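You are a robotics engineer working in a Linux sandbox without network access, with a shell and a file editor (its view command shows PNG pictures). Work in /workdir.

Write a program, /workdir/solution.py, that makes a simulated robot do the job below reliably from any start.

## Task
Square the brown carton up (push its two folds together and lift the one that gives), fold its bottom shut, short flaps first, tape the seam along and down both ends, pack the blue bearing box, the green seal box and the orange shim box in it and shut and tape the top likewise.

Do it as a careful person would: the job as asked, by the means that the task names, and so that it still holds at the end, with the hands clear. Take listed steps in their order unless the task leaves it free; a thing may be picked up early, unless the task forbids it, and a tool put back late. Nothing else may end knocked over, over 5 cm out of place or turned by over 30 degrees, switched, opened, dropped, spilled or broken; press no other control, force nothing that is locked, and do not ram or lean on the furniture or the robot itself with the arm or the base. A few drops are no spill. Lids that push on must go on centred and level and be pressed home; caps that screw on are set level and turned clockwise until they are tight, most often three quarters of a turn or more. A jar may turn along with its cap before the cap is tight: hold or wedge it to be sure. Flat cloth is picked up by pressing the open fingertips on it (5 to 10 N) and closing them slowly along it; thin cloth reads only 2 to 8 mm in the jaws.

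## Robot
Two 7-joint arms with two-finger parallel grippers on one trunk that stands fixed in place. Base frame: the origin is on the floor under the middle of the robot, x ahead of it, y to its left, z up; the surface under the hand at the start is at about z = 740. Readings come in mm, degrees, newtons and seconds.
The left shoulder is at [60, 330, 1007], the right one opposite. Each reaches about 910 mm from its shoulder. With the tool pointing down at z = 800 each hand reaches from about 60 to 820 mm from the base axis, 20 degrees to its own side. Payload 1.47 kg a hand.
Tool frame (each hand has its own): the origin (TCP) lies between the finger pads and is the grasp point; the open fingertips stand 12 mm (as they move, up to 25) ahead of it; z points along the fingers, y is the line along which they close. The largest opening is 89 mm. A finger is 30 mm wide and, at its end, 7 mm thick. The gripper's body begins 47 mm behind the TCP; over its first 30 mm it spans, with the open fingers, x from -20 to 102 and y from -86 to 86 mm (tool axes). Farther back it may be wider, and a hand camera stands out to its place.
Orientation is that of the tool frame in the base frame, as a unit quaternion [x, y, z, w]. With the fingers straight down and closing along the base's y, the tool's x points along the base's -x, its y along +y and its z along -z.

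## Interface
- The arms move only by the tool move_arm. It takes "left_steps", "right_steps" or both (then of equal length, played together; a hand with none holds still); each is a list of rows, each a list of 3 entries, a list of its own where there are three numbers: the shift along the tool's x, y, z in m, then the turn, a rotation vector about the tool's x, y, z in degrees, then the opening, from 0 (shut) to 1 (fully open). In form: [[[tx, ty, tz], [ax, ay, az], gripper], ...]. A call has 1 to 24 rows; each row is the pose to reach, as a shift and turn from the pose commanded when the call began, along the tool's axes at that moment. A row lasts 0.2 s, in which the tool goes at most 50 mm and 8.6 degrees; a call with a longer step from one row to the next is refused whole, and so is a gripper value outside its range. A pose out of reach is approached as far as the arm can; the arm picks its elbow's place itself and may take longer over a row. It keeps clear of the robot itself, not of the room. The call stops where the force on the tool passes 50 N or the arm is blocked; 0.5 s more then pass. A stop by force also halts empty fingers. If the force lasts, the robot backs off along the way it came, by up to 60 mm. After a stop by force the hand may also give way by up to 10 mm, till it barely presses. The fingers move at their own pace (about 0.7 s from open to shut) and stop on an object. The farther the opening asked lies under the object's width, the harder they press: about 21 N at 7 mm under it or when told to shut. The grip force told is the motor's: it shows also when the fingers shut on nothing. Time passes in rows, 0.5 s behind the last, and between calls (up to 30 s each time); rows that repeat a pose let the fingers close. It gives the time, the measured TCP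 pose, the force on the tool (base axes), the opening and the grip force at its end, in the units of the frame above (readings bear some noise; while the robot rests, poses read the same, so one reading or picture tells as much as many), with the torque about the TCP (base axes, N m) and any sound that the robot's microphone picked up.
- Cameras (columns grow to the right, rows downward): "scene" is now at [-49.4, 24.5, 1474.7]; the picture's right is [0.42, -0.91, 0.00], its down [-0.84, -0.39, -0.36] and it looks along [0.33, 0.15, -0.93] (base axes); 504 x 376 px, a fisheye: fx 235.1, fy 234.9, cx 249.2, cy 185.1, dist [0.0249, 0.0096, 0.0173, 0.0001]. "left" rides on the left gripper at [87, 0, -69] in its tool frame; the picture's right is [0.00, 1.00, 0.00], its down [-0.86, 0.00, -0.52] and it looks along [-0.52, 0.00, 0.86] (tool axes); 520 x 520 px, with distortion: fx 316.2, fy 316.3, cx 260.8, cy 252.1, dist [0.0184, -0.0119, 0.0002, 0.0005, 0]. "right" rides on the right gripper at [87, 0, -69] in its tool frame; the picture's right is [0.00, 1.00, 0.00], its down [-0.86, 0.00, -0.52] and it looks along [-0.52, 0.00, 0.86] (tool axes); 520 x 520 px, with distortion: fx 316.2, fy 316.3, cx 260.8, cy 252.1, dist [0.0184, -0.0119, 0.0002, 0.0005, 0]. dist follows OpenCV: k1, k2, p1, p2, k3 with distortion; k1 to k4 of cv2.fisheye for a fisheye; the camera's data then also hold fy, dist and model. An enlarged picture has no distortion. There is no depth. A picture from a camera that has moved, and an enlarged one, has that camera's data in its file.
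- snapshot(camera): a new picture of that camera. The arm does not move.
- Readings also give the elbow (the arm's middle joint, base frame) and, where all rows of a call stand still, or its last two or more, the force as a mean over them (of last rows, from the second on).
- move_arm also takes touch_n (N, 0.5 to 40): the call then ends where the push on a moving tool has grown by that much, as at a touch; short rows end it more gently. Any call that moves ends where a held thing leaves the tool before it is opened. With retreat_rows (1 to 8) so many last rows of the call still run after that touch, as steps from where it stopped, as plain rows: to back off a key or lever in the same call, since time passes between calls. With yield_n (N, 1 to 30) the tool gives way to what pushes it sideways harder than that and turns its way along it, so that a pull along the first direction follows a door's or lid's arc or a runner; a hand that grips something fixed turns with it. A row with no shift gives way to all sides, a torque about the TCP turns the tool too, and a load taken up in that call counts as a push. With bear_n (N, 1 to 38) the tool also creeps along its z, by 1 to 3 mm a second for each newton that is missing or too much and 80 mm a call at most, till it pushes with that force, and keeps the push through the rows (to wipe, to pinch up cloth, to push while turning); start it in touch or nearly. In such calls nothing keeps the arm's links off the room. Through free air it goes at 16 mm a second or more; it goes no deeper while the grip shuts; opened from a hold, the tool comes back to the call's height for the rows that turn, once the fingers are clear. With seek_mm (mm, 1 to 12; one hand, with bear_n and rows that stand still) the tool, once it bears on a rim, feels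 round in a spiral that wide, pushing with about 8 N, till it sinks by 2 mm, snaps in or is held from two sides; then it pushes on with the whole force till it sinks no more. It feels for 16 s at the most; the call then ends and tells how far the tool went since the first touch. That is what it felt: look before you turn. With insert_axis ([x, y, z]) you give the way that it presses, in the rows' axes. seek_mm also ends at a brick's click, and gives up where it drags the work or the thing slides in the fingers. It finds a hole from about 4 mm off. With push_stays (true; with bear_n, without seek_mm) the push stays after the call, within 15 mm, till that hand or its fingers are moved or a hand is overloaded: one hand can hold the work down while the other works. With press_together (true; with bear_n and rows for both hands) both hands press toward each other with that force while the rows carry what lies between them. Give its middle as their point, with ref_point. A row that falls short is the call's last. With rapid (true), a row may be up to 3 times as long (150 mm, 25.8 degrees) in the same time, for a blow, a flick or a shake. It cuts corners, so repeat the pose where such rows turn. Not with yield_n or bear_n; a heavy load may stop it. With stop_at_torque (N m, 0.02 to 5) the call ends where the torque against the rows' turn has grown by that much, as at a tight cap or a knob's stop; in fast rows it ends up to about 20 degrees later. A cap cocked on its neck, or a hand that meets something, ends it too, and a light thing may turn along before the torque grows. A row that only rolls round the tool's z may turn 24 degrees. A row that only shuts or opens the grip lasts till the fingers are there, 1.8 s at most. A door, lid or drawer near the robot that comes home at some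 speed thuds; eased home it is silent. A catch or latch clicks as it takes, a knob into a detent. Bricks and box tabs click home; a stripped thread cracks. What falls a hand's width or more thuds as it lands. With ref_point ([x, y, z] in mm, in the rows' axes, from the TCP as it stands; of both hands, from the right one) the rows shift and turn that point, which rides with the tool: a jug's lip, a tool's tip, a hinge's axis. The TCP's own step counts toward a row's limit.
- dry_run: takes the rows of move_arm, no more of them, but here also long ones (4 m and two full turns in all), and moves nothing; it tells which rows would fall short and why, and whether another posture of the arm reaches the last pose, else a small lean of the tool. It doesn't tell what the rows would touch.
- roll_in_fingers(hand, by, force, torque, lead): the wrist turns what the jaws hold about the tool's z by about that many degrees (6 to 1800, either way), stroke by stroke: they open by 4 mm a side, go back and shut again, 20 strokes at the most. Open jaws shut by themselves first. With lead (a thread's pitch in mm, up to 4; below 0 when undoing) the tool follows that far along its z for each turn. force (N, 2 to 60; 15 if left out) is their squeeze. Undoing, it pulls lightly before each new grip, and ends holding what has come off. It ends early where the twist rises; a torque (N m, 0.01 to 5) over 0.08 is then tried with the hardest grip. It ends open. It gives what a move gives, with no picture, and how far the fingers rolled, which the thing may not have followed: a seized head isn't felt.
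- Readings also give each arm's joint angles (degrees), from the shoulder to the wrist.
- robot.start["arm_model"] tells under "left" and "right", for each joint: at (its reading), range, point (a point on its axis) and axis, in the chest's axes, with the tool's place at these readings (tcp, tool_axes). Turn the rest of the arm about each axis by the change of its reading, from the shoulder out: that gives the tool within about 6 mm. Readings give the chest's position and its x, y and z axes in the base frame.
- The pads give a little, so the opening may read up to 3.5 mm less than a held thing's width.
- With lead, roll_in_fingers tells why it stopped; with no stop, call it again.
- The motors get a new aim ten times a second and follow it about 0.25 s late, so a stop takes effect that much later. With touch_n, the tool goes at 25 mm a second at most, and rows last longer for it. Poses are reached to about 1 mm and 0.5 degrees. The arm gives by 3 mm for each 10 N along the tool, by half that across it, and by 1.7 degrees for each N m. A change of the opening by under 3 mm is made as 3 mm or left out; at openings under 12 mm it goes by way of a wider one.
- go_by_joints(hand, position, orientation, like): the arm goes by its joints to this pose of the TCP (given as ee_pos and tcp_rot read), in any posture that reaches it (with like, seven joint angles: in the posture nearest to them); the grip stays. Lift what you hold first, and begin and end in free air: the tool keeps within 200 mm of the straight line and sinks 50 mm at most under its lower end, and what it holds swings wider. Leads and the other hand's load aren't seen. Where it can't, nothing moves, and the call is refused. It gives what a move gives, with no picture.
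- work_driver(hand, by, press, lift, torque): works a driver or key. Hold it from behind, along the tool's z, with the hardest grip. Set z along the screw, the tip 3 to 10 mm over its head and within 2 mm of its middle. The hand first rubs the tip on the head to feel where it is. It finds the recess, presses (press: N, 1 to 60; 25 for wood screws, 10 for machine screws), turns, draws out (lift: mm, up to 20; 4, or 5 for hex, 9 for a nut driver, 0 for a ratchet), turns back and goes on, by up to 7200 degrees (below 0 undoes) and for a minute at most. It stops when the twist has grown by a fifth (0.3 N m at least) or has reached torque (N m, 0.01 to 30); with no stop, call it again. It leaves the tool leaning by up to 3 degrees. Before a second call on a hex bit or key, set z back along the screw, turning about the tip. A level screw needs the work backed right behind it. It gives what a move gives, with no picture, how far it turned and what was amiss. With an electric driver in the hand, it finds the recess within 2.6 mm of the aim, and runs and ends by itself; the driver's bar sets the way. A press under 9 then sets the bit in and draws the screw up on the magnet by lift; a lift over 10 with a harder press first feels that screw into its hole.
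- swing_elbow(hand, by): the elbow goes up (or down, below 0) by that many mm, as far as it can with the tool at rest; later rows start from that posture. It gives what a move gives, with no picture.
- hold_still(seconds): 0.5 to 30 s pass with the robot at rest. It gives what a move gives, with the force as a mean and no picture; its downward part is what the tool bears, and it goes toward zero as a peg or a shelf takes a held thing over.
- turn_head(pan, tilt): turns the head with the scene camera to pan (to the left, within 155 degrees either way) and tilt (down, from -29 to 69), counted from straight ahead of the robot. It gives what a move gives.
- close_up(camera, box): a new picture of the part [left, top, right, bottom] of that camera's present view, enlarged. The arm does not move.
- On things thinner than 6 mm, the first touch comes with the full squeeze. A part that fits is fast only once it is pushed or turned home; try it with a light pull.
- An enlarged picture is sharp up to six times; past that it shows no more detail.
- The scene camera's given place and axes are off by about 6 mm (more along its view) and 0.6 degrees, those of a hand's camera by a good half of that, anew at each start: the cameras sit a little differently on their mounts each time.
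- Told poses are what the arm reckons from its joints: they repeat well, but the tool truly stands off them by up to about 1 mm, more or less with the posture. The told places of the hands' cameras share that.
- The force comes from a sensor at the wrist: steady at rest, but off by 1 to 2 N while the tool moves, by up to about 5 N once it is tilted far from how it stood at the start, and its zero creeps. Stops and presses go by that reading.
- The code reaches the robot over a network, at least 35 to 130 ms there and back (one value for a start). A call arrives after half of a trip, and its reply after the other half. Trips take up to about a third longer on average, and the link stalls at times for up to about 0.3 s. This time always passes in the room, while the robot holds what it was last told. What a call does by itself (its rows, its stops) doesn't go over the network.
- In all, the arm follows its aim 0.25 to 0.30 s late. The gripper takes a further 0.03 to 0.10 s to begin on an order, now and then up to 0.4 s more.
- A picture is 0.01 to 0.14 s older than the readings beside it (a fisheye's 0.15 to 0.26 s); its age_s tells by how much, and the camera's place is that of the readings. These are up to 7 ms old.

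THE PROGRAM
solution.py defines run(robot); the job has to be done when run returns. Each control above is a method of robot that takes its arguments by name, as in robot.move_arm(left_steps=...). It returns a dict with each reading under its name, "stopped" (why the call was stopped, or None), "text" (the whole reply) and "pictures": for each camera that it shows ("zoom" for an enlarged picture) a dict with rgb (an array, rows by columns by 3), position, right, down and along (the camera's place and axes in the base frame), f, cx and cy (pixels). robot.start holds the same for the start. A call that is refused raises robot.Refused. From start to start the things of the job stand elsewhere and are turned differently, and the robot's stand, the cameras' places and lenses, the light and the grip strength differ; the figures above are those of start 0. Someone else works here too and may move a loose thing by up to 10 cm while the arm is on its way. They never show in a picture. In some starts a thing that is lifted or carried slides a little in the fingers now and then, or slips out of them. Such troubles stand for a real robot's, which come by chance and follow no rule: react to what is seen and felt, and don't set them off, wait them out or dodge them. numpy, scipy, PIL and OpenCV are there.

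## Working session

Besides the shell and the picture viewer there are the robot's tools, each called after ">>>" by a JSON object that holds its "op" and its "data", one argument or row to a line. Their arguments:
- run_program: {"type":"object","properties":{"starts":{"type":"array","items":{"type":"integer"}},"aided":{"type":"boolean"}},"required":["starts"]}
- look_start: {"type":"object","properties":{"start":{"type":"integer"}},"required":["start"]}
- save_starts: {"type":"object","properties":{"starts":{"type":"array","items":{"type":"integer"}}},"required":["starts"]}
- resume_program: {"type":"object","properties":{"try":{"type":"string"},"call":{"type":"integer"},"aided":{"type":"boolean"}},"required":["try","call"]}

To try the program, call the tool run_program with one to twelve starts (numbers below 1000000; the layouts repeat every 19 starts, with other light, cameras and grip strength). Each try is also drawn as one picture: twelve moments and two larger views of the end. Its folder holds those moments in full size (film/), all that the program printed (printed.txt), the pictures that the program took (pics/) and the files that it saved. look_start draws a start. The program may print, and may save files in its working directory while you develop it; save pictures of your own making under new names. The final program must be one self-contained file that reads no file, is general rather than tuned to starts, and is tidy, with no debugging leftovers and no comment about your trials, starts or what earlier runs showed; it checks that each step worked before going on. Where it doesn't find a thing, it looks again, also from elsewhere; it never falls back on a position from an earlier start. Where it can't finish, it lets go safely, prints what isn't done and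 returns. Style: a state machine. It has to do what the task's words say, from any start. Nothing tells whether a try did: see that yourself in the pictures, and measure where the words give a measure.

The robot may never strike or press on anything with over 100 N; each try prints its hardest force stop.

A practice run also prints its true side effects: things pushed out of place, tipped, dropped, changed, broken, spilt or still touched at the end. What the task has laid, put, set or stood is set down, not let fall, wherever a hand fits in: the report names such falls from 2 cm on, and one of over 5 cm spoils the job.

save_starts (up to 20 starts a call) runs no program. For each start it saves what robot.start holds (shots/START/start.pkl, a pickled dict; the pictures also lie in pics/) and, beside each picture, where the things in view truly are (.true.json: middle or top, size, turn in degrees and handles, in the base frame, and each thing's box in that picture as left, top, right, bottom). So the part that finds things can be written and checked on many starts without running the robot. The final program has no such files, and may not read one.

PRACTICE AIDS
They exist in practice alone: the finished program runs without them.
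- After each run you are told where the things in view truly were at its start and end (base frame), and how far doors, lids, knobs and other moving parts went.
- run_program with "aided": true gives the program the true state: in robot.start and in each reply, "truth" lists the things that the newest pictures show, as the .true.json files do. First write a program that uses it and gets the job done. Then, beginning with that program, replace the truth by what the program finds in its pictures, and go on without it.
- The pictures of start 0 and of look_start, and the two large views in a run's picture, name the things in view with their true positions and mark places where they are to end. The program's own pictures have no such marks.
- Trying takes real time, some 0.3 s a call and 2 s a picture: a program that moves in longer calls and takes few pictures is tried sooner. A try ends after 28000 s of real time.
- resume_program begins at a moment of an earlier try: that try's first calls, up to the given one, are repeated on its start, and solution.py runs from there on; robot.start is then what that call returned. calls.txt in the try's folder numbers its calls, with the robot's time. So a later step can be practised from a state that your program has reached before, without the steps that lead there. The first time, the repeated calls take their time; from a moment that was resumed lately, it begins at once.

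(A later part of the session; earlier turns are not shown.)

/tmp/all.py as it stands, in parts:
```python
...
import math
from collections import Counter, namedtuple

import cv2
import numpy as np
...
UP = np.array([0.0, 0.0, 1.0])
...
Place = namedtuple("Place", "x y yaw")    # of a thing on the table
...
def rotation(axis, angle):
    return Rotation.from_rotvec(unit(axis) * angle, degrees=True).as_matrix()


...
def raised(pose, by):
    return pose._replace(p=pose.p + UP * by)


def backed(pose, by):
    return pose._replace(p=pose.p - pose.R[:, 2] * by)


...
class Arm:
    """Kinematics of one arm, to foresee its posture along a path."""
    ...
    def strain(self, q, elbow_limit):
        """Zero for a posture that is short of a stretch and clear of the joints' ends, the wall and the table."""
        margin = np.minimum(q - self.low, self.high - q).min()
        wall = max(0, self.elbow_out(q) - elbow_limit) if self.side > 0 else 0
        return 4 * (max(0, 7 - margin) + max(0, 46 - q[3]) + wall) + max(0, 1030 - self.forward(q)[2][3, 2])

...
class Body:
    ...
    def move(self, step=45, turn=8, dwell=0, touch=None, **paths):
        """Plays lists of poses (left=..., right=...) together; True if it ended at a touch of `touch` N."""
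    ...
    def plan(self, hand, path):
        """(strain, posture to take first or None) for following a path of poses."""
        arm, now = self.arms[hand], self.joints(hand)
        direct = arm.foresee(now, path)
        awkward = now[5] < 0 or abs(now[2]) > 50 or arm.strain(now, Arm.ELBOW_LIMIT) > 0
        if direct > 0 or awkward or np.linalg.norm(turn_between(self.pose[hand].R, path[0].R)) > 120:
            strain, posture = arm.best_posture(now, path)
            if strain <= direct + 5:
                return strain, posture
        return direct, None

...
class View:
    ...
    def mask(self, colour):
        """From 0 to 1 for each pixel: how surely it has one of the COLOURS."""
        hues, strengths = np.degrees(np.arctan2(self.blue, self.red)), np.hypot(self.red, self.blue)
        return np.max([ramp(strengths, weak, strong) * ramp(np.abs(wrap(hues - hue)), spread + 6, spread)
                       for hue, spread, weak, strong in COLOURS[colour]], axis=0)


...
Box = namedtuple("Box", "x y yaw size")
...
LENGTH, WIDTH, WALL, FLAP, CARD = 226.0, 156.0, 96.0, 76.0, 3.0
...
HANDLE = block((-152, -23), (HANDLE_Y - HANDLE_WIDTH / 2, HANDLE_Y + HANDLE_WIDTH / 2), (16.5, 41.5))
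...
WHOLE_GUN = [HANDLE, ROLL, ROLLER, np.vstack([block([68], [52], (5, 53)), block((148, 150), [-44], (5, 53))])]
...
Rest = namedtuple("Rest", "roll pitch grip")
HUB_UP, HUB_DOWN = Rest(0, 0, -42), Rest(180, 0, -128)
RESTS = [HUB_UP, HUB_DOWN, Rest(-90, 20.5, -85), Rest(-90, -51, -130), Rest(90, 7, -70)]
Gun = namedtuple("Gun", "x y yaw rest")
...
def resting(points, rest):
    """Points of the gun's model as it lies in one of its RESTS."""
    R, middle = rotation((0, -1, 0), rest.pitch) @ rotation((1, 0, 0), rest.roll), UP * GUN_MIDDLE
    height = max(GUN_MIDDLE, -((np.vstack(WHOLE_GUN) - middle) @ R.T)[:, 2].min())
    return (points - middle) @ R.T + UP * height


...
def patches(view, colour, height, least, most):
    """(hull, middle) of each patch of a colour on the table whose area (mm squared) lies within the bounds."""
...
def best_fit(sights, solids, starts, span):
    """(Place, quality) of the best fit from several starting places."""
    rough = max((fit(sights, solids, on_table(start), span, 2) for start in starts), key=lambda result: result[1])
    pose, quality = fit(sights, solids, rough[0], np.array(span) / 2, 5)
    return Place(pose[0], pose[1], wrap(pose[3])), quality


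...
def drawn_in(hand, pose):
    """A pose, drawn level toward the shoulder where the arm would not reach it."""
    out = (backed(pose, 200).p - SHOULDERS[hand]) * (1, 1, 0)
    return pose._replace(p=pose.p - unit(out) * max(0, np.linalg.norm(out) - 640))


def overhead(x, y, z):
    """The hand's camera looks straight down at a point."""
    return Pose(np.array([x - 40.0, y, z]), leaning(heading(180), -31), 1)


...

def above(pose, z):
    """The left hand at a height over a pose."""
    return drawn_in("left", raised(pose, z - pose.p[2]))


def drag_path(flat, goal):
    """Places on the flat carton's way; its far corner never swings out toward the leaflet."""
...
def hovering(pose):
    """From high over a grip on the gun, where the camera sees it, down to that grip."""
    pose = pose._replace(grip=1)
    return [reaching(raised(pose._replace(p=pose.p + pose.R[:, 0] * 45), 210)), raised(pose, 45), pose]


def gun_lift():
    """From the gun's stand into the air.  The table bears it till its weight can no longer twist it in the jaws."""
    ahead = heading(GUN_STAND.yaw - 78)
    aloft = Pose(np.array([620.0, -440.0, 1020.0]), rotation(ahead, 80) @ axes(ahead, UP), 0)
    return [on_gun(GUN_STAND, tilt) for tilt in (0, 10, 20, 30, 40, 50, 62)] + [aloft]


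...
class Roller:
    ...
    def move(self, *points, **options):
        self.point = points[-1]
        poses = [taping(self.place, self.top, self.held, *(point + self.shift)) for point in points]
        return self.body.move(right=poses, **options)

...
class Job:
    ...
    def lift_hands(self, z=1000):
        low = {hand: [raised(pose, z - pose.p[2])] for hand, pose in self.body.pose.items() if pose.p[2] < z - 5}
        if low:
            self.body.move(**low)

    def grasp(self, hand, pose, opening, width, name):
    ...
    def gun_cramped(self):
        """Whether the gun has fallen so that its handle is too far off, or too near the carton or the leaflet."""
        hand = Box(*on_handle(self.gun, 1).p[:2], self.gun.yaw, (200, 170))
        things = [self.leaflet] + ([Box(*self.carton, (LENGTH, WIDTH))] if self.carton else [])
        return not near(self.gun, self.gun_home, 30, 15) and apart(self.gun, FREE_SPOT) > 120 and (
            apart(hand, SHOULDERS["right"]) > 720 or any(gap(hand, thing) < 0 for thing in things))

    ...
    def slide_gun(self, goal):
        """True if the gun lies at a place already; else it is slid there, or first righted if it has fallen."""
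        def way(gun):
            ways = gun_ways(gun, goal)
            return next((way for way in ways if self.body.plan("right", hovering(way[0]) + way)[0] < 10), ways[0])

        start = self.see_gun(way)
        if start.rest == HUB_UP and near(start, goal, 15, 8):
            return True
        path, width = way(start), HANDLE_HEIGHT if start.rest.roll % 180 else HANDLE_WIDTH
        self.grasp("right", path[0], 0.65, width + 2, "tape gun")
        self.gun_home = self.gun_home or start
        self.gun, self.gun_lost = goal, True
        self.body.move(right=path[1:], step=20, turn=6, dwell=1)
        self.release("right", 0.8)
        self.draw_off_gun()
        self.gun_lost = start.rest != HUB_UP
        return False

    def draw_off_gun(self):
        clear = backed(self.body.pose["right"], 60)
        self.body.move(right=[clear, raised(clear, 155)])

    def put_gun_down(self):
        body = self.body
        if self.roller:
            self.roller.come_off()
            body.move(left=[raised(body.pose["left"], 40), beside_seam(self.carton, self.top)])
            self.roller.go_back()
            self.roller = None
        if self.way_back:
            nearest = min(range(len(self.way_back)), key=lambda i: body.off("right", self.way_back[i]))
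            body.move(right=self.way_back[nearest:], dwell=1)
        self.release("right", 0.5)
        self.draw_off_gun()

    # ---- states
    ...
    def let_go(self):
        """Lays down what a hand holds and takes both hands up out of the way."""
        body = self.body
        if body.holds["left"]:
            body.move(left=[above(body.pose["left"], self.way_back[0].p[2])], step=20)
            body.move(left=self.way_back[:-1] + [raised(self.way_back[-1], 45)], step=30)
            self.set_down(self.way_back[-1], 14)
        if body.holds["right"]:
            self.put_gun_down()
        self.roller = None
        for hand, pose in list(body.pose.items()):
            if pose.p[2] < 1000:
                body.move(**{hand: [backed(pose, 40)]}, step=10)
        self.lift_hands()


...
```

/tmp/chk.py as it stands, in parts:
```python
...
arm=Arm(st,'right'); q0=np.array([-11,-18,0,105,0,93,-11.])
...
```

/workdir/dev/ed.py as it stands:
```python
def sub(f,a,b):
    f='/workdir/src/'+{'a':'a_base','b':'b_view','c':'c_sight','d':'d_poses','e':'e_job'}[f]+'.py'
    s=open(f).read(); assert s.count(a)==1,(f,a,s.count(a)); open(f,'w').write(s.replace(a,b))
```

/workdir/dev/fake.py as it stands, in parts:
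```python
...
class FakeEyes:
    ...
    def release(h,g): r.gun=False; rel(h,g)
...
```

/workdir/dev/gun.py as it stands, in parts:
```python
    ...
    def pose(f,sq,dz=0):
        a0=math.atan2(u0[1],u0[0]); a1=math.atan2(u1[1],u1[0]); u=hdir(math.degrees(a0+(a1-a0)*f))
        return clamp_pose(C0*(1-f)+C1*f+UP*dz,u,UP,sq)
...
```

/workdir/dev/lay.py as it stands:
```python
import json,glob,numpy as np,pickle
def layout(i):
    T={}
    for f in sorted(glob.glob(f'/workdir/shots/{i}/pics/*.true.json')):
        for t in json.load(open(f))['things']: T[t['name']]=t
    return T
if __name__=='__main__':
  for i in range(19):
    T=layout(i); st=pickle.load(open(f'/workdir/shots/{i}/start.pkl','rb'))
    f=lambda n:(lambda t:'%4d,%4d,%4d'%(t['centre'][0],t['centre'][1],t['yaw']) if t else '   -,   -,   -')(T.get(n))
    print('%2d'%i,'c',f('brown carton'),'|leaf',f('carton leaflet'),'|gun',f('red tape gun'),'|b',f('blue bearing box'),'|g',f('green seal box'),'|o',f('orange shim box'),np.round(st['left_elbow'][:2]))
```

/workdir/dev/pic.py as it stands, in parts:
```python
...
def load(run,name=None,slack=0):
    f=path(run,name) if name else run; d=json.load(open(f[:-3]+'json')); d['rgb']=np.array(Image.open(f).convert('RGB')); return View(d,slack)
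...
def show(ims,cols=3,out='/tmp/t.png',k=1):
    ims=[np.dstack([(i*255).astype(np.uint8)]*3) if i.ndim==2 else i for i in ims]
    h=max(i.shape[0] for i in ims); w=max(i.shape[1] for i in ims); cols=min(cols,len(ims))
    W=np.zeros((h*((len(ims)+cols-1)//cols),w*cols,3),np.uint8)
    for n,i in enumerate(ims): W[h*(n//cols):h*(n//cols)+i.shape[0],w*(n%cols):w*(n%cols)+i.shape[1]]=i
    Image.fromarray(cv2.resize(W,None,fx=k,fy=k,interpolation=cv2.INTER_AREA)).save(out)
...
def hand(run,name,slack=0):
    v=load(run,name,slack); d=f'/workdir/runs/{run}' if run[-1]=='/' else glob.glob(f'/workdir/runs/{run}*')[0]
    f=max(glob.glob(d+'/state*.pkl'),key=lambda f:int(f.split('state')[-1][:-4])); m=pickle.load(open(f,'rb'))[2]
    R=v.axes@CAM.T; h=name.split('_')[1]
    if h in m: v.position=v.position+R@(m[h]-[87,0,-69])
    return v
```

```bash
cd /workdir; awk '$1>=305 && $1<=335' runs/054_start3/log.txt | cut -c1-200; echo; awk '$1>=254 && $1<=275' runs/054_start1/log.txt | cut -c1-200; ls runs/054_start3 | grep -v state; ls runs/054_start3/pics | tail -8
```

```text
305     go r(659,-312,1056) F(0,-1,-3) w22 q(-32,26,13,118,-67,-59,70)   
306     go r(653,-307,1106) F(0,0,-3) w22 q(-7,21,-16,115,-66,-66,78)   
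307   jaws [-29.6  -5.7   7.5]
307 INJECT lift_gun (627,-265,1100)
308     mo r(627,-266,1100) F(0,-1,1) w89 q(-3,14,-15,126,-62,-63,67)   thud
309     mo r(594,-288,1104) F(0,0,1) w89 q(-5,10,-17,131,-66,-66,68)   
310     mo r(594,-288,1105) F(0,0,0) w0 q(-5,10,-17,131,-66,-66,68)   
311     mo l(452,42,970) F(0,0,1) w48 q(1,-12,31,135,30,36,132)   
312     mo l(452,43,1000) F(0,0,1) w47 q(1,-14,30,132,29,41,133)   
312 STATE park_gun bottom 642.0
313     go l(440,250,1120) F(0,0,0) w47 q(11,-16,0,109,0,88,12)   
314     go r(430,-399,1150) F(0,0,0) w0 q(-10,-18,0,105,0,93,-10)   
315     mo l(440,250,1120) F(0,0,0) w89 q(11,-16,0,109,0,88,12) r(431,-401,1149) F(0,0,0) w89 q(-10,-17,-1,104,0,93,-10)   
316   find red tape (613,-275,97) (-90, -51, -130) (626,-275,817,119,90)
317     go r(616,-298,1154) F(0,0,0) w89 q(-21,26,40,55,-17,103,-85)   
318   find red tape (629,-280,121) (-90, -51, -130) (626,-275,817,119,90)
319     mo r(665,-340,990) F(0,0,0) w58 q(-12,27,15,78,-7,76,63)   
320     mo r(664,-339,945) F(0,0,0) w58 q(-12,28,15,84,-8,69,63)   
321     mo r(664,-339,946) F(0,0,0) w0 q(-12,28,15,84,-8,69,63)   
322     mo r(664,-339,946) F(0,0,0) w48 q(-12,28,15,84,-8,69,63)   
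322 TROUBLE the fingers did not close on the tape gun
323     mo r(664,-340,986) F(0,0,0) w48 q(-12,27,15,79,-7,75,63)   
324     mo r(664,-340,1000) F(0,1,0) w48 q(-12,27,15,76,-7,78,63)   
324 STATE park_gun bottom 674.6
325     mo r(686,-378,1162) F(0,0,0) w89 q(-14,19,13,67,-5,76,58)   
326   find red tape (650,-321,119) (-90, -51, -130) (626,-275,817,119,90)
327     mo r(705,-420,1162) F(0,0,0) w89 q(-17,18,12,70,-5,68,55)   
328   find red tape (653,-327,118) (-90, -51, -130) (626,-275,817,119,90)
329     mo r(686,-387,990) F(0,0,0) w58 q(-14,33,13,69,-7,79,60)   
330     mo r(686,-387,944) F(0,0,0) w58 q(-14,33,13,75,-7,72,60)   
331     mo r(686,-387,944) F(0,0,0) w0 q(-14,33,13,76,-7,72,60)   
332     mo r(686,-387,944) F(0,0,0) w48 q(-14,33,13,76,-7,72,60)   
332 TROUBLE the fingers did not close on the tape gun
333     mo r(685,-387,985) F(0,0,0) w48 q(-14,33,12,70,-7,78,60)   
334     mo r(686,-387,999) F(0,0,0) w48 q(-13,33,12,67,-7,81,60)   
334 STATE park_gun bottom 697.0
335     mo r(707,-426,1162) F(0,0,0) w88 q(-17,16,11,75,-4,62,55)   

254     go r(430,-400,1150) F(0,0,0) w0 q(-8,-17,-2,104,-1,93,-10)   
255     mo l(440,250,1120) F(0,0,0) w88 q(11,-16,1,108,0,88,12) r(430,-400,1149) F(1,0,0) w89 q(-8,-17,-2,105,-1,93,-10)   
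256   find red tape (625,-207,11) (-90, -51, -130) (615,-171,827,40,90)
257     mo r(603,-330,1027) F(1,0,0) w22 q(-9,9,-3,101,32,71,83)   
258     mo r(637,-216,897) F(1,0,0) w22 q(-3,21,6,107,36,48,85)  stopped in row 13 (right hand): the force on the tool changed by as mu 
258 TROUBLE a hand met something on its way
259     mo r(631,-235,932) F(1,0,0) w22 q(-4,17,5,107,35,53,86)   
260     mo r(632,-235,1000) F(1,0,0) w22 q(-4,14,4,100,32,62,91)   
260 STATE park_gun bottom 538.3
261     mo r(431,-399,1151) F(0,0,0) w89 q(-9,-17,-1,104,-1,93,-10)   
262   find red tape (625,-207,11) (-90, -51, -130) (615,-170,827,40,90)
263     mo r(603,-331,1026) F(1,0,0) w23 q(-10,9,-2,101,32,71,83)   
264     mo r(638,-216,897) F(1,0,1) w23 q(-1,21,4,106,36,48,85)  stopped in row 13 (right hand): the force on the tool changed by as mu 
264 TROUBLE a hand met something on its way
265     mo r(632,-236,932) F(1,0,0) w23 q(-2,17,3,106,35,53,86)   
266     mo r(631,-236,1000) F(0,0,1) w23 q(-2,13,2,100,32,62,91)   
266 STATE park_gun bottom 558.5
267     mo r(427,-400,1148) F(1,-1,1) w89 q(-7,-18,-3,106,-1,92,-10)   
268   find red tape (625,-207,11) (-90, -51, -130) (615,-170,827,40,90)
269     mo r(603,-331,1026) F(1,-1,0) w22 q(-9,9,-3,100,32,71,84)   
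270     mo r(638,-216,897) F(2,0,0) w22 q(0,21,3,107,38,48,84)  stopped in row 13 (right hand): the force on the tool changed by as mu 
270 TROUBLE a hand met something on its way
271     mo r(632,-235,931) F(1,0,0) w22 q(-1,17,2,106,36,53,85)   
272     mo r(631,-235,999) F(1,-1,0) w22 q(-1,13,1,101,33,61,91)   
272 STATE park_gun bottom 578.5
273     mo r(428,-398,1150) F(1,0,0) w89 q(-6,-18,-4,105,-1,93,-9)   
274   find red tape (625,-207,11) (-90, -51, -130) (615,-170,827,40,90)
275     mo r(604,-332,1026) F(1,0,0) w22 q(-8,9,-4,100,32,71,83)   
calls.txt
film
film.png
log.txt
pics
printed.txt
solution.py
390_right.json
390_right.png
399_right.json
399_right.png
407_right.json
407_right.png
416_right.json
416_right.png
```

```bash
cd /workdir; grep -n -E "STATE|TROUBLE| see " runs/054_start9/log.txt | cut -c1-200 | head -40
```

```text
1:0 STATE survey bottom 0.0
9:13   see (530,-78,-10) -> align (532,-74,-9) 0.71 C(530,-76,746) -10/0 lW2
10:13 STATE park_gun bottom 12.6
19:21 STATE park_gun bottom 29.3
22:23 STATE clear bottom 30.6
23:23 STATE align bottom 30.6
26:27   see (532,-74,-9) -> align (532,-76,-9) 0.70 C(530,-76,746) -10/0 lW2
35:35 STATE align bottom 52.4
37:38   see (462,-90,-50) -> align (464,-89,-47) 0.72 C(464,-90,746) -48/0 lW2
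46:46 STATE align bottom 68.5
48:49   see (495,-105,-90) -> align (494,-104,-89) 0.74 C(493,-105,746) -89/0 lW2
49:49 STATE square bottom 69.9
65:64 STATE stand bottom 108.2
67:67   see (492,-29,-89) -> stand (490,-34,-89) 0.66 0.16 0.02 C(491,-36,818) -89/0 lW83
73:72 TROUBLE stopped in row 14 (left hand): the arm was blocked (hand on something outside); the commanded pose is now the measured one
78:76 STATE stand bottom 131.1
81:80   see (490,-34,-89) -> fold_short (533,-25,-86) 0.18 0.41 0.02 0.19 0.56 0.15 C(532,-26,864) -86/90 lW86
83:83   see (533,-25,-86) -> fold_short (531,-31,-86) 0.18 0.55 0.08 C(532,-26,864) -86/90 lW86
84:83 STATE fold_short bottom 147.9
86:86   see (531,-31,-86) -> fold_short (530,-31,-86) 0.57 0.46 0.18 C(532,-26,864) -86/90 lW86
92:92 STATE fold_long bottom 189.3
94:95   see (530,-31,-86) -> fold_long (532,-34,-86) 0.60 0.25 0.50 C(532,-32,864) -86/90 lB91 lW89 rB91
97:97 TROUBLE the left arm has no posture for the way
98:97 STATE fold_long bottom 195.5
100:100   see (532,-34,-86) -> fold_long (532,-34,-86) 0.59 0.25 0.50 C(532,-32,864) -86/90 lB91 lW89 rB91
103:102 TROUBLE the left arm has no posture for the way
104:102 STATE fold_long bottom 205.2
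106:105   see (532,-34,-86) -> fold_long (532,-34,-86) 0.59 0.24 0.50 C(532,-32,864) -86/90 lB91 lW89 rB91
109:107 TROUBLE the left arm has no posture for the way
110:107 STATE fold_long bottom 215.0
112:110   see (532,-34,-86) -> fold_long (532,-34,-86) 0.59 0.25 0.51 C(532,-32,864) -86/90 lB91 lW89 rB91
115:112 TROUBLE the left arm has no posture for the way
116:112 STATE fold_long bottom 223.3
118:115   see (532,-34,-86) -> fold_long (532,-34,-86) 0.60 0.24 0.51 C(532,-32,864) -86/90 lB91 lW89 rB91
121:117 TROUBLE the left arm has no posture for the way
122:117 STATE fold_long bottom 233.1
124:120   see (532,-34,-86) -> fold_long (532,-35,-86) 0.59 0.25 0.50 C(532,-32,864) -86/90 lB91 lW89 rB91
127:122 TROUBLE the left arm has no posture for the way
128:122 STATE fold_long bottom 242.9
130:125   see (532,-35,-86) -> fold_long (532,-34,-86) 0.59 0.24 0.50 C(532,-32,864) -86/90 lB91 lW89 rB91
```

```bash
cd /workdir; awk '$1>=64 && $1<=97' runs/054_start9/log.txt | cut -c1-330; grep -n "^7[0-3]" runs/054_start9/calls.txt | cut -c1-400; ls runs/054_start9/film; ls runs | grep -E "start(9|28|47)$"
```

```text
64     mo l(488,136,950) F(0,0,0) w49 q(-32,-5,44,128,40,54,81) r(496,-184,951) F(0,0,0) w49 q(23,-2,-7,123,7,58,101)   
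64 STATE stand bottom 108.2
65     mo l(487,184,1012) F(0,0,0) w89 q(-38,-12,44,121,31,68,85) r(496,-242,1012) F(1,0,0) w89 q(18,-7,-15,119,20,68,84)   
67   see (492,-29,-89) -> stand (490,-34,-89) 0.66 0.16 0.02 C(491,-36,818) -89/0 lW83
68     mo l(485,178,1011) F(0,1,0) w89 q(-38,-13,45,121,31,68,86) r(496,-247,1011) F(1,0,0) w89 q(17,-7,-15,119,19,69,84)   
69     mo l(482,126,823) F(0,0,0) w71 q(-22,9,44,144,152,24,-52) r(491,-194,824) F(0,0,0) w71 q(40,4,-30,149,127,35,-34)   
70     mo l(481,108,823) F(0,1,0) w71 q(-19,10,44,143,158,23,-56) r(489,-176,823) F(0,0,0) w71 q(42,5,-28,149,131,33,-35)   
71     mo l(481,101,822) F(-1,9,1) w71 q(-18,11,43,142,160,22,-58) r(489,-170,823) F(1,-8,1) w71 q(42,5,-27,148,133,32,-35)   
72     mo l(495,103,905) F(0,5,-1) w71 q(-44,19,63,121,21,52,98) r(497,-168,902) F(1,-4,0) w71 q(38,11,-34,120,42,68,76) WALL438 stopped in row 14 (left hand): the arm was blocked (hand on something  
72 TROUBLE stopped in row 14 (left hand): the arm was blocked (hand on something outside); the commanded pose is now the measured one
73     mo l(494,105,909) F(0,2,-1) w71 q(-44,19,63,121,22,53,98) WALL437 stopped in row 3 (left hand): the arm was blocked (forearm on somethin 
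74     mo l(502,126,942) F(0,1,0) w71 q(-48,15,64,118,24,60,96) WALL433  
75     mo r(504,-187,937) F(1,0,0) w71 q(37,9,-35,116,39,73,77) WALL433  
76     mo l(502,127,1000) F(0,0,0) w71 q(-51,8,65,112,28,70,96) r(504,-188,1001) F(1,0,0) w71 q(36,4,-35,111,35,80,84) WALL413  
76 STATE stand bottom 131.1
77     go l(484,179,1012) F(0,0,0) w71 q(8,-9,2,122,22,64,93)   
78     mo l(485,179,1012) F(0,0,0) w89 q(8,-9,3,122,22,65,93) r(495,-246,1013) F(1,0,0) w89 q(36,-9,-33,120,16,68,86)   
80   see (490,-34,-89) -> fold_short (533,-25,-86) 0.18 0.41 0.02 0.19 0.56 0.15 C(532,-26,864) -86/90 lW86
81     mo l(518,188,1011) F(0,0,0) w89 q(7,-3,2,116,22,64,94) r(548,-237,1012) F(0,0,0) w89 q(35,4,-34,107,24,72,79)   
83   see (533,-25,-86) -> fold_short (531,-31,-86) 0.18 0.55 0.08 C(532,-26,864) -86/90 lW86
83 STATE fold_short bottom 147.9
84     mo l(515,182,1012) F(0,0,0) w89 q(7,-4,2,116,22,64,95) r(546,-243,1012) F(1,0,0) w89 q(35,4,-35,107,24,72,78)   
86   see (531,-31,-86) -> fold_short (530,-31,-86) 0.57 0.46 0.18 C(532,-26,864) -86/90 lW86
87     mo l(518,124,988) F(0,1,0) w27 q(10,0,5,118,28,57,95) r(542,-188,988) F(1,0,0) w27 q(35,5,-30,111,30,68,79)   
88     mo l(525,43,953) F(1,2,3) w27 q(18,9,10,111,16,52,112) r(536,-106,953) F(1,-2,3) w27 q(47,9,-30,111,25,59,91)   
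89     mo l(525,43,897) F(0,-1,3) w27 q(23,17,8,108,1,52,124) r(536,-106,897) F(0,2,4) w27 q(51,16,-29,112,14,54,100)   
91     mo l(524,47,959) F(0,0,0) w27 q(17,8,10,112,17,52,111) r(536,-111,959) F(1,0,0) w27 q(46,9,-29,111,24,60,91)   
92     mo l(524,48,1029) F(0,0,0) w27 q(17,5,9,104,16,63,114) r(536,-111,1029) F(0,0,0) w27 q(45,6,-29,103,21,70,96)   
92 STATE fold_long bottom 189.3
93     mo l(515,181,1012) F(0,0,0) w88 q(8,-4,2,117,22,64,95) r(545,-245,1012) F(0,0,0) w88 q(35,4,-35,107,23,72,79)   
95   see (530,-31,-86) -> fold_long (532,-34,-86) 0.60 0.25 0.50 C(532,-32,864) -86/90 lB91 lW89 rB91
96     go l(548,262,1226) F(0,0,0) w88 q(0,-17,0,105,21,64,95)   
97     go l(457,330,1152) F(0,0,0) w88 q(2,-17,-2,105,0,88,0)   
97 TROUBLE the left arm has no posture for the way
97 STATE fold_long bottom 195.5
70:70 120.7 s move_arm
71:71 122.8 s move_arm
72:72 126.0 s move_arm
73:73 127.0 s move_arm
00_0s.png
01_15s.png
02_25s.png
03_44s.png
04_62s.png
05_78s.png
06_92s.png
07_120s.png
08_148s.png
09_195s.png
10_221s.png
11_251s.png
034_start9
048_start9
049_start9
050_start9
053_start47
054_start9
```

```bash
cd /workdir; for d in runs/05[234]_start*; do echo -n "$d: "; awk '/STATE/{s=$3"/"$4} /WALL/{match($0,/WALL[0-9]+/); printf "%s:%s ", s, substr($0,RSTART+4,3)}' $d/log.txt | cut -c1-200; echo; done; echo; for d in runs/05[234]_start*; do awk '/STATE/{s=$3; n=0} s=="stand" && /mo l/{n++; if(n==3||n==5||n==6){match($0,/q\([-0-9,]+\)/); printf "%s ", substr($0,RSTART,RLENGTH)}} END{print FILENAME}' $d/log.txt; done
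```

```text
runs/052_start13: square/bottom:406 square/bottom:409 square/bottom:412 

runs/052_start14: 
runs/052_start15: stand/bottom:407 stand/bottom:407 turn_upright/bottom:407 turn_upright/bottom:406 

runs/052_start18: 
runs/052_start2: 
runs/052_start6: 
runs/052_start7: 
runs/052_start8: 
runs/053_start38: 
runs/053_start39: 
runs/053_start41: 
runs/053_start42: 
runs/053_start43: 
runs/053_start47: square/bottom:419 square/bottom:422 square/bottom:424 

runs/053_start48: 
runs/053_start49: 
runs/053_start50: 
runs/053_start51: square/bottom:406 

runs/053_start54: 
runs/053_start55: 
runs/054_start0: 
runs/054_start1: 
runs/054_start10: 
runs/054_start12: 
runs/054_start15: stand/bottom:406 stand/bottom:406 

runs/054_start3: 
runs/054_start4: 
runs/054_start9: square/bottom:416 square/bottom:419 square/bottom:422 stand/bottom:438 stand/bottom:437 stand/bottom:433 stand/bottom:433 stand/bottom:413 


q(25,8,1,142,151,25,-45) q(11,36,-3,90,39,94,100) q(11,37,-3,90,39,93,99) runs/052_start13/log.txt
q(17,7,5,144,146,27,-43) q(20,9,6,141,152,24,-46) q(6,36,4,90,36,92,102) runs/052_start14/log.txt
q(3,4,23,148,156,26,-50) q(-4,32,16,98,32,87,104) q(-4,34,16,98,32,86,103) runs/052_start15/log.txt
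q(25,8,0,142,149,26,-44) q(10,36,-1,90,38,94,100) q(10,37,-1,90,38,93,100) runs/052_start18/log.txt
q(23,7,0,145,146,27,-42) q(25,8,1,142,152,25,-45) q(10,36,-1,90,38,94,100) runs/052_start2/log.txt
q(27,9,-5,142,143,28,-40) q(29,11,-4,139,148,25,-42) q(14,36,-7,90,41,95,99) runs/052_start6/log.txt
q(17,8,5,143,144,27,-42) q(20,10,6,140,150,24,-45) q(6,36,4,90,36,92,102) runs/052_start7/log.txt
q(31,8,-9,143,141,28,-38) q(33,9,-8,141,147,26,-40) q(18,36,-12,90,43,97,98) runs/052_start8/log.txt
q(29,9,-8,143,140,28,-38) q(32,10,-6,140,146,26,-41) q(17,37,-10,89,42,96,98) runs/053_start38/log.txt
q(26,8,-4,144,143,28,-40) q(28,9,-3,142,148,26,-43) q(15,36,-8,90,41,96,98) runs/053_start39/log.txt
q(23,7,-1,144,143,27,-41) q(26,9,0,141,149,25,-43) q(12,36,-4,90,40,94,99) runs/053_start41/log.txt
q(23,7,-1,144,145,27,-42) q(26,9,0,142,151,25,-45) q(10,36,-1,90,38,94,100) runs/053_start42/log.txt
q(26,8,-4,143,146,27,-42) q(29,10,-2,141,152,25,-44) q(14,36,-6,90,41,95,99) runs/053_start43/log.txt
q(26,7,0,144,152,26,-45) q(12,36,-4,90,39,95,100) q(12,37,-4,90,40,94,99) runs/053_start47/log.txt
q(23,7,-2,144,143,27,-40) q(26,9,0,141,149,25,-43) q(10,36,-2,90,39,94,100) runs/053_start48/log.txt
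q(19,8,3,144,143,27,-41) q(21,9,4,141,149,25,-44) q(7,36,2,90,37,93,102) runs/053_start49/log.txt
q(24,8,0,142,148,26,-44) q(10,36,-1,90,38,93,100) q(10,37,-1,90,38,93,100) runs/053_start50/log.txt
q(25,7,0,144,152,25,-45) q(12,36,-4,90,40,94,100) q(12,37,-4,91,40,93,99) runs/053_start51/log.txt
q(24,8,-1,144,146,27,-42) q(26,9,0,141,151,24,-44) q(10,36,-2,90,39,94,100) runs/053_start54/log.txt
q(25,8,-3,142,145,27,-41) q(28,10,-2,140,150,25,-44) q(11,36,-3,90,39,94,100) runs/053_start55/log.txt
q(29,8,-8,143,142,28,-39) q(36,10,-11,141,147,26,-41) q(18,36,-11,90,43,96,97) runs/054_start0/log.txt
q(26,8,-4,144,145,28,-42) q(28,9,-2,141,150,26,-44) q(14,36,-6,90,41,95,99) runs/054_start1/log.txt
q(26,8,-1,143,149,26,-44) q(11,36,-2,90,39,94,100) q(11,37,-2,90,39,93,99) runs/054_start10/log.txt
q(23,8,-1,143,144,27,-41) q(25,9,0,141,150,25,-44) q(10,36,-1,90,38,93,100) runs/054_start12/log.txt
q(4,4,23,148,156,25,-50) q(-4,32,16,98,32,87,104) q(-4,33,16,98,32,87,103) runs/054_start15/log.txt
q(26,8,-4,144,143,28,-41) q(28,9,-3,141,149,26,-43) q(12,36,-4,90,40,94,99) runs/054_start3/log.txt
q(23,8,-1,143,141,27,-39) q(25,10,0,140,147,25,-42) q(10,36,-2,90,39,94,100) runs/054_start4/log.txt
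q(-22,9,44,144,152,24,-52) q(-18,11,43,142,160,22,-58) q(-44,19,63,121,21,52,98) runs/054_start9/log.txt
```

```bash
cd /workdir; cat dev/pic.py | head -30; python3 - <<'E'
from PIL import Image
a=Image.open('runs/054_start3/film.png'); print(a.size)
b=Image.open('runs/054_start1/film.png')
import glob
print(sorted(glob.glob('runs/054_start3/film/*')))
print(sorted(glob.glob('runs/054_start1/film/*')))
E
```

```text
import sys,json,glob,pickle; sys.path.insert(0,'/workdir/dev')
from PIL import Image
_s=''.join(open(f).read() for f in sorted(glob.glob('/workdir/src/[a-e]_*.py'))); open('/tmp/all.py','w').write(_s); exec(compile(_s,'/tmp/all.py','exec'))
def path(run,name): return glob.glob(f'/workdir/runs/{run}/pics/{name}*.png' if run[-1]=='/' else f'/workdir/runs/{run}*/pics/{name}*.png')[0]
def load(run,name=None,slack=0):
    f=path(run,name) if name else run; d=json.load(open(f[:-3]+'json')); d['rgb']=np.array(Image.open(f).convert('RGB')); return View(d,slack)
def draw(view,solids,pose,im=None,col=(0,255,0)):
    im=view.rgb.copy() if im is None else im
    pts,_=outline(view,solids,np.array(pose,float))
    if len(pts):
        for p in view.project(posed(pts,pose)): cv2.circle(im,tuple(int(round(x)) for x in p),1,col,-1)
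    return im
def show(ims,cols=3,out='/tmp/t.png',k=1):
    ims=[np.dstack([(i*255).astype(np.uint8)]*3) if i.ndim==2 else i for i in ims]
    h=max(i.shape[0] for i in ims); w=max(i.shape[1] for i in ims); cols=min(cols,len(ims))
    W=np.zeros((h*((len(ims)+cols-1)//cols),w*cols,3),np.uint8)
    for n,i in enumerate(ims): W[h*(n//cols):h*(n//cols)+i.shape[0],w*(n%cols):w*(n%cols)+i.shape[1]]=i
    Image.fromarray(cv2.resize(W,None,fx=k,fy=k,interpolation=cv2.INTER_AREA)).save(out)
CAM=np.column_stack([[0,1,0],[-0.857,0,-0.515],[-0.515,0,0.857]])
def hand(run,name,slack=0):
    v=load(run,name,slack); d=f'/workdir/runs/{run}' if run[-1]=='/' else glob.glob(f'/workdir/runs/{run}*')[0]
    f=max(glob.glob(d+'/state*.pkl'),key=lambda f:int(f.split('state')[-1][:-4])); m=pickle.load(open(f,'rb'))[2]
    R=v.axes@CAM.T; h=name.split('_')[1]
    if h in m: v.position=v.position+R@(m[h]-[87,0,-69])
    return v
(1280, 1000)
['runs/054_start3/film/00_0s.png', 'runs/054_start3/film/01_20s.png', 'runs/054_start3/film/02_58s.png', 'runs/054_start3/film/03_86s.png', 'runs/054_start3/film/04_125s.png', 'runs/054_start3/film/05_195s.png', 'runs/054_start3/film/06_246s.png', 'runs/054_start3/film/07_346s.png', 'runs/054_start3/film/08_427s.png', 'runs/054_start3/film/09_534s.png', 'runs/054_start3/film/10_729s.png', 'runs/054_start3/film/11_784s.png']
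['runs/054_start1/film/00_0s.png', 'runs/054_start1/film/01_20s.png', 'runs/054_start1/film/02_45s.png', 'runs/054_start1/film/03_70s.png', 'runs/054_start1/film/04_105s.png', 'runs/054_start1/film/05_150s.png', 'runs/054_start1/film/06_215s.png', 'runs/054_start1/film/07_278s.png', 'runs/054_start1/film/08_348s.png', 'runs/054_start1/film/09_434s.png', 'runs/054_start1/film/10_536s.png', 'runs/054_start1/film/11_659s.png']
```

View /workdir/runs/054_start3/film.png

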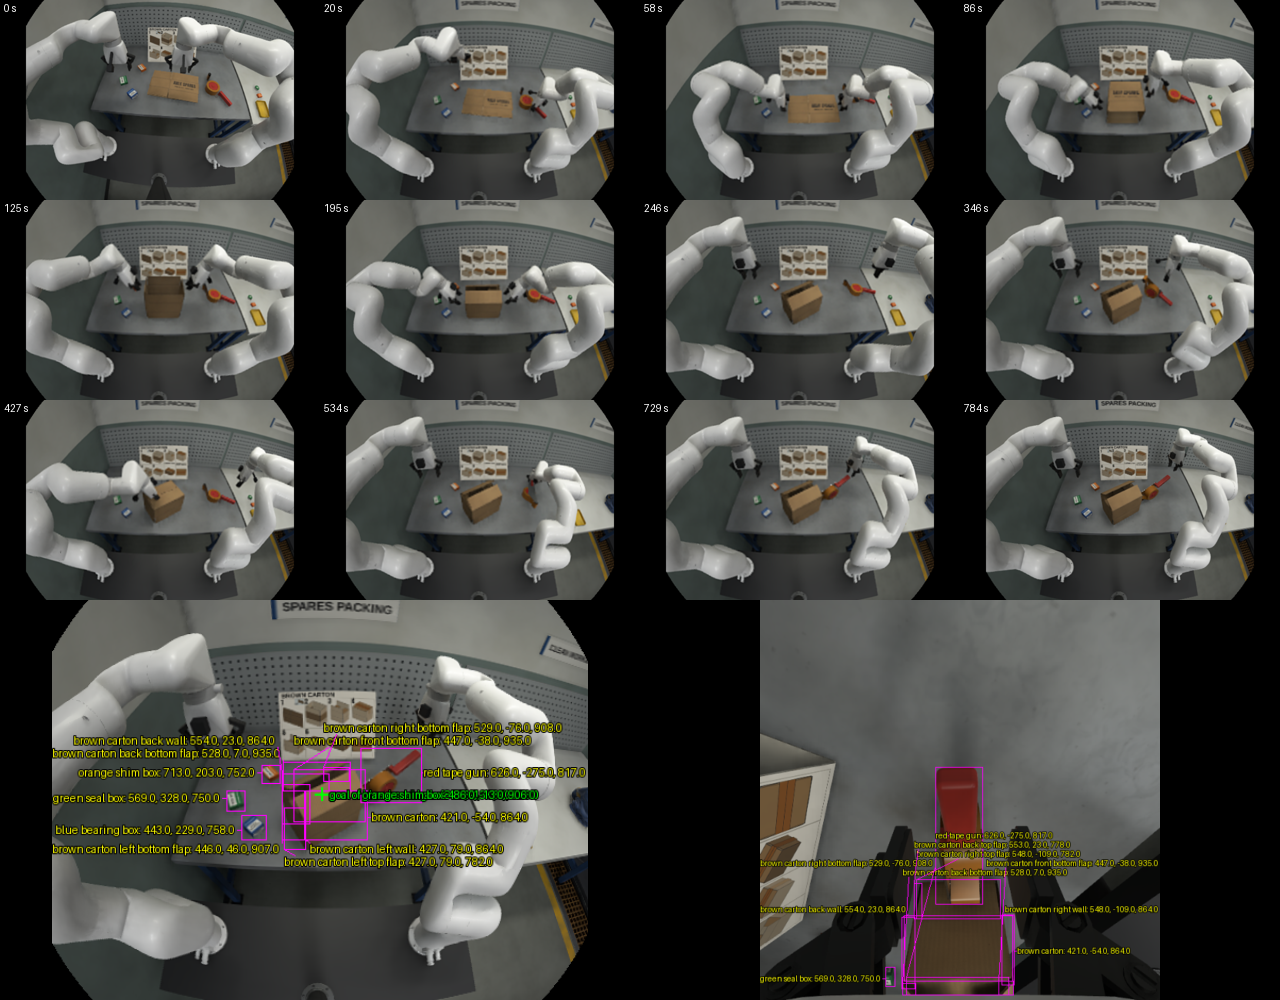

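```bash
cd /workdir; cat > /tmp/p1.py <<'E'
exec(open('dev/pic.py').read())
import os
def tryrest(view,rest):
    whole=np.maximum(view.mask("red"), view.mask("amber")); view.slack=5
    solids=[resting(s,rest) for s in WHOLE_GUN]; anchor=resting(HANDLE.mean(axis=0),rest)
    starts=[Place(*(m-rotation(UP,yaw)[:2]@anchor),yaw) for _,m in patches(view,"red",anchor[2],600,12000)[:3] for yaw in range(0,360,12)]
    if not starts: return None,0
    return best_fit([(view,whole)],solids,starts,(15,15,0,8))
ims=[]
for run in('054_start3/','054_start1/'):
    fs=sorted(os.listdir('runs/'+run+'pics')); fs=[f for f in fs if f.endswith('png')]; print(fs)
    for f in fs[-2:]:
        v=hand(run,f[:-4]) if 'right' in f else load(run,f[:-4],5)
        ims.append(cv2.resize(v.rgb,(400,400)))
        for p in(-65,-58,-51,-44,-37,-30,-20):
            pl,q=tryrest(v,Rest(-90,p,-130)); print(f,p,pl and np.round(pl),round(q,2))
show(ims,4)
E
python3 /tmp/p1.py
```

```text
['000_left.png', '000_right.png', '000_scene.png', '002_scene.png', '006_zoom.png', '007_zoom.png', '008_zoom.png', '009_zoom.png', '010_zoom.png', '011_zoom.png', '013_left.png', '014_right.png', '017_right.png', '027_right.png', '031_left.png', '032_right.png', '044_left.png', '045_right.png', '065_left.png', '066_right.png', '080_left.png', '081_right.png', '094_left.png', '095_right.png', '107_left.png', '108_right.png', '121_left.png', '122_right.png', '128_right.png', '132_right.png', '146_zoom.png', '148_right.png', '157_right.png', '160_left.png', '161_right.png', '175_left.png', '176_right.png', '181_right.png', '186_right.png', '199_zoom.png', '201_right.png', '204_right.png', '215_zoom.png', '217_right.png', '226_right.png', '229_left.png', '230_right.png', '243_left.png', '244_right.png', '250_right.png', '254_right.png',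 '260_right.png', '270_zoom.png', '280_zoom.png', '290_zoom.png', '292_right.png', '304_zoom.png', '307_right.png', '315_right.png', '318_left.png', '319_right.png', '332_left.png', '333_right.png', '338_right.png', '342_right.png', '351_right.png', '360_zoom.png', '362_right.png', '371_right.png', '373_right.png', '382_right.png', '390_right.png', '399_right.png', '407_right.png', '416_right.png']
407_right.png -65 [ 650. -330.  112.] 0.41
407_right.png -58 [ 653. -333.  115.] 0.36
407_right.png -51 [ 653. -328.  117.] 0.49
407_right.png -44 [ 644. -311.  118.] 0.53
407_right.png -37 [ 637. -295.  119.] 0.58
407_right.png -30 [ 630. -280.  120.] 0.6
407_right.png -20 [ 632. -280.  121.] 0.55
416_right.png -65 [ 651. -330.  112.] 0.4
416_right.png -58 [ 653. -333.  115.] 0.37
416_right.png -51 [ 652. -328.  117.] 0.49
416_right.png -44 [ 644. -311.  118.] 0.53
416_right.png -37 [ 636. -295.  119.] 0.58
416_right.png -30 [ 630. -281.  120.] 0.61
416_right.png -20 [ 632. -280.  121.] 0.55
['000_left.png', '000_right.png', '000_scene.png', '002_scene.png', '006_zoom.png', '007_zoom.png', '008_zoom.png', '009_zoom.png', '010_zoom.png', '011_zoom.png', '013_left.png', '014_right.png', '017_right.png', '027_right.png', '031_left.png', '032_right.png', '045_left.png', '046_right.png', '066_left.png', '067_right.png', '081_left.png', '082_right.png', '095_left.png', '096_right.png', '106_left.png', '107_right.png', '121_left.png', '122_right.png', '128_right.png', '132_right.png', '147_zoom.png', '149_right.png', '163_zoom.png', '166_right.png', '174_right.png', '178_left.png', '179_right.png', '192_left.png', '193_right.png', '199_right.png', '203_right.png', '211_right.png', '221_zoom.png', '224_right.png', '236_zoom.png', '238_right.png', '249_right.png', '252_left.png', '253_right.png',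 '266_left.png', '267_right.png', '273_right.png', '277_right.png', '285_right.png', '295_zoom.png', '302_zoom.png', '308_zoom.png', '315_zoom.png', '322_zoom.png', '328_zoom.png', '335_zoom.png']
328_zoom.png -65 [ 595. -203.    7.] 0.16
328_zoom.png -58 [ 604. -202.    7.] 0.3
328_zoom.png -51 [ 634. -203.   11.] 0.6
328_zoom.png -44 [ 657. -200.   15.] 0.44
328_zoom.png -37 [ 680. -191.   12.] 0.32
328_zoom.png -30 [ 689. -201.   27.] 0.26
328_zoom.png -20 [ 648. -125.   83.] 0.23
335_zoom.png -65 [ 595. -203.    7.] 0.16
335_zoom.png -58 [ 602. -202.    6.] 0.3
335_zoom.png -51 [ 634. -202.   11.] 0.6
335_zoom.png -44 [ 657. -200.   15.] 0.44
335_zoom.png -37 [ 680. -191.   12.] 0.33
335_zoom.png -30 [ 689. -201.   27.] 0.27
335_zoom.png -20 [ 647. -125.   83.] 0.22
```

View /tmp/t.png

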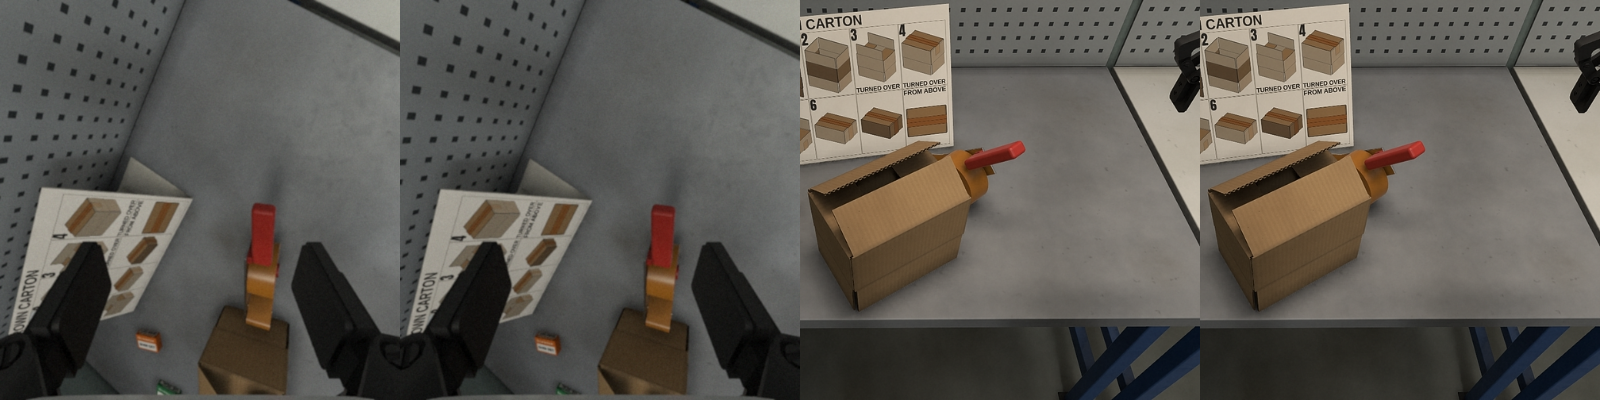

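```bash
cd /workdir; cp -r src /tmp/src_054; cat > /tmp/e1.py <<'E'
exec(open('dev/ed.py').read())
sub('a','''from collections import Counter, namedtuple
''','''from collections import Counter, namedtuple
from contextlib import suppress
''')
sub('a','''        awkward = now[5] < 0 or abs(now[2]) > 50 or arm.strain(now, Arm.ELBOW_LIMIT) > 0
''','''        awkward = now[5] < 0 or not -50 < now[2] < (20 if hand == "left" else 50) or arm.strain(now, Arm.ELBOW_LIMIT) > 0
''')
sub('c','''RESTS = [HUB_UP, HUB_DOWN, Rest(-90, 20.5, -85), Rest(-90, -51, -130), Rest(90, 7, -70)]''',
'''RESTS = [HUB_UP, HUB_DOWN, Rest(-90, 20.5, -85), Rest(-90, -30, -125), Rest(-90, -51, -130), Rest(90, 7, -70)]''')
sub('d','''def above(pose, z):
    """The left hand at a height over a pose."""
    return drawn_in("left", raised(pose, z - pose.p[2]))


''','')
sub('d','''def overhead(x, y, z):''','''def above(pose, z, hand="left"):
    """A hand at a height over a pose."""
    return drawn_in(hand, raised(pose, z - pose.p[2]))


def overhead(x, y, z):''')
sub('d','''def gun_lift():''','''def leaving(pose):
    """From a grip on the gun back along the fingers, and up."""
    return [backed(pose, 60), drawn_in("right", raised(backed(pose, 60), 155))]


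def gun_lift():''')
sub('e','''        low = {hand: [raised(pose, z - pose.p[2])] for hand, pose in self.body.pose.items() if pose.p[2] < z - 5}
        if low:
            self.body.move(**low)
''','''        low = {hand: [above(pose, z, hand)] for hand, pose in self.body.pose.items() if pose.p[2] < z - 5}
        if low:
            self.body.move(**low)
''')
sub('e','''        things = [self.leaflet] + ([Box(*self.carton, (LENGTH, WIDTH))] if self.carton else [])
''','''        handle_up = self.gun.rest.pitch < 0
        things = [self.leaflet] + ([Box(*self.carton, (LENGTH, WIDTH))] if self.carton and not handle_up else [])
''')
sub('e','''            return next((way for way in ways if self.body.plan("right", hovering(way[0]) + way)[0] < 10), ways[0])
''','''            return next((way for way in ways
                         if self.body.plan("right", hovering(way[0]) + way + leaving(way[-1]))[0] < 10), ways[0])
''')
sub('e','''        self.release("right", 0.8)
        self.draw_off_gun()
        self.gun_lost = start.rest != HUB_UP
        return False

    def draw_off_gun(self):
        clear = backed(self.body.pose["right"], 60)
        self.body.move(right=[clear, raised(clear, 155)])
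''','''        self.release("right", 0.8)
        self.body.move(right=leaving(self.body.pose["right"]))
        self.gun_lost = start.rest != HUB_UP
        return False
''')
sub('e','''        self.release("right", 0.5)
        self.draw_off_gun()
''','''        self.release("right", 0.5)
        body.move(right=leaving(body.pose["right"]))
''')
sub('e','''                body.move(**{hand: [backed(pose, 40)]}, step=10)
''','''                with suppress(Trouble):     # as far as it will go
                    body.move(**{hand: [backed(pose, 40)]}, step=10)
''')
E
cat dev/ed.py; python3 /tmp/e1.py; cat /tmp/chk.py | head -30; sed -n 1,30p dev/fake.py | cut -c1-200
```

```text
def sub(f,a,b):
    f='/workdir/src/'+{'a':'a_base','b':'b_view','c':'c_sight','d':'d_poses','e':'e_job'}[f]+'.py'
    s=open(f).read(); assert s.count(a)==1,(f,a,s.count(a)); open(f,'w').write(s.replace(a,b))
exec(open('/workdir/dev/pic.py').read())
st=pickle.load(open('/workdir/shots/0/start.pkl','rb'))
arm=Arm(st,'right'); q0=np.array([-11,-18,0,105,0,93,-11.])
for x,y in((512,-348),(571,-200),(700,-300),(450,-550),(720,-520)):
    o=[]
    for yaw in range(-180,180,45):
        g=Gun(x,y,yaw,HUB_DOWN); o.append(tuple(round(min(999,arm.best_posture(q0,hovering(w[0])+w)[0])) for w in gun_ways(g,GUN_STAND)))
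    print(x,y,o)
for x,y in((842,-285),(900,-400),(571,-171),(700,-100),(880,-600),(420,-230)):
    g=Gun(x,y,115,HUB_UP); print(x,y,arm.best_posture(q0,[on_roll(g, 200, 120), on_roll(g, 70), on_roll(g, 0), on_roll(g, 0, 130)]))
import sys,pickle,time,glob; sys.path.insert(0,'/workdir/dev')
from sv import surveys
from lay import layout
exec(compile(''.join(open(f).read() for f in sorted(glob.glob('/workdir/src/[a-e]_*.py'))),'/tmp/all.py','exec'))
open('/tmp/all.py','w').write(''.join(open(f).read() for f in sorted(glob.glob('/workdir/src/[a-e]_*.py'))))
N={'blue':'blue bearing box','green':'green seal box','orange':'orange shim box'}
def balls(arm,q,g):
    p,R,pts,ax=arm.forward(q); B=[]
    for a,b,r,n in((pts[1],pts[2],55,6),(pts[2],pts[3],52,2),(pts[3],pts[4],48,8),(pts[4],pts[6],48,3),(pts[6],p-R[:,2]*90,42,3)):
        B+=[(*(a+(b-a)*f),r) for f in np.linspace(0,1,n)]
    B=[(*b[:3],b[3]+(8 if 6<=i<=9 else 0)) for i,b in enumerate(B)]
    w=45+40*g
    for l,r in(((0,w-10,-49),12),((0,10-w,-49),12),((0,28,-66),24),((0,-28,-66),24),((86,0,-78),20),((55,0,-85),18),((-36,0,-100),20),((0,g*44+4,0),12),((0,-g*44-4,0),12)):
        B.append((*(p+R@np.array(l,float)),r))
    return np.array(B)
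def gunballs(p,R):
    L=[((x,0,4),14) for x in np.linspace(-19,100,6)]+[((-78+33*cos(k),27+33*sin(k),10),26) for k in range(0,360,45)]+[((-183,-33,25),24),((-150,-20,22),24)]
    return np.array([(*(p+R@(np.array(l,float)*[1,SG,1])),r) for l,r in L])
SG=1
def swiv(arm,q):
    P=arm.forward(q)[2]; d=unit(P[4]-P[1]); e=P[3]-P[1]; e=unit(e-d*(e@d)); u=unit(UP-d*d[2])
    return math.degrees(math.atan2(np.cross(u,e)@d,u@e))
class Fake:
    class Refused(Exception): pass
    def __init__(s,i,T):
        s.start=pickle.load(open(f'/workdir/shots/{i}/start.pkl','rb')); s.arms={h:Arm(s.start,h) for h in HANDS}
        s.q={h:np.array(s.start[h+'_joint angles'],float) for h in HANDS}; s.g=dict.fromkeys(HANDS,1.)
        s.cmd={h:s.arms[h].forward(s.q[h])[:2] for h in HANDS}; s.leaf=T.get('carton leaflet'); s.log={}; s.state=''; s.clock=0; s.calls=0; s.gun=False; s.trace=False
    def reply(s,text=''):
        r=dict(stopped=None,text=text,heard='rip snap'); s.calls+=1
```

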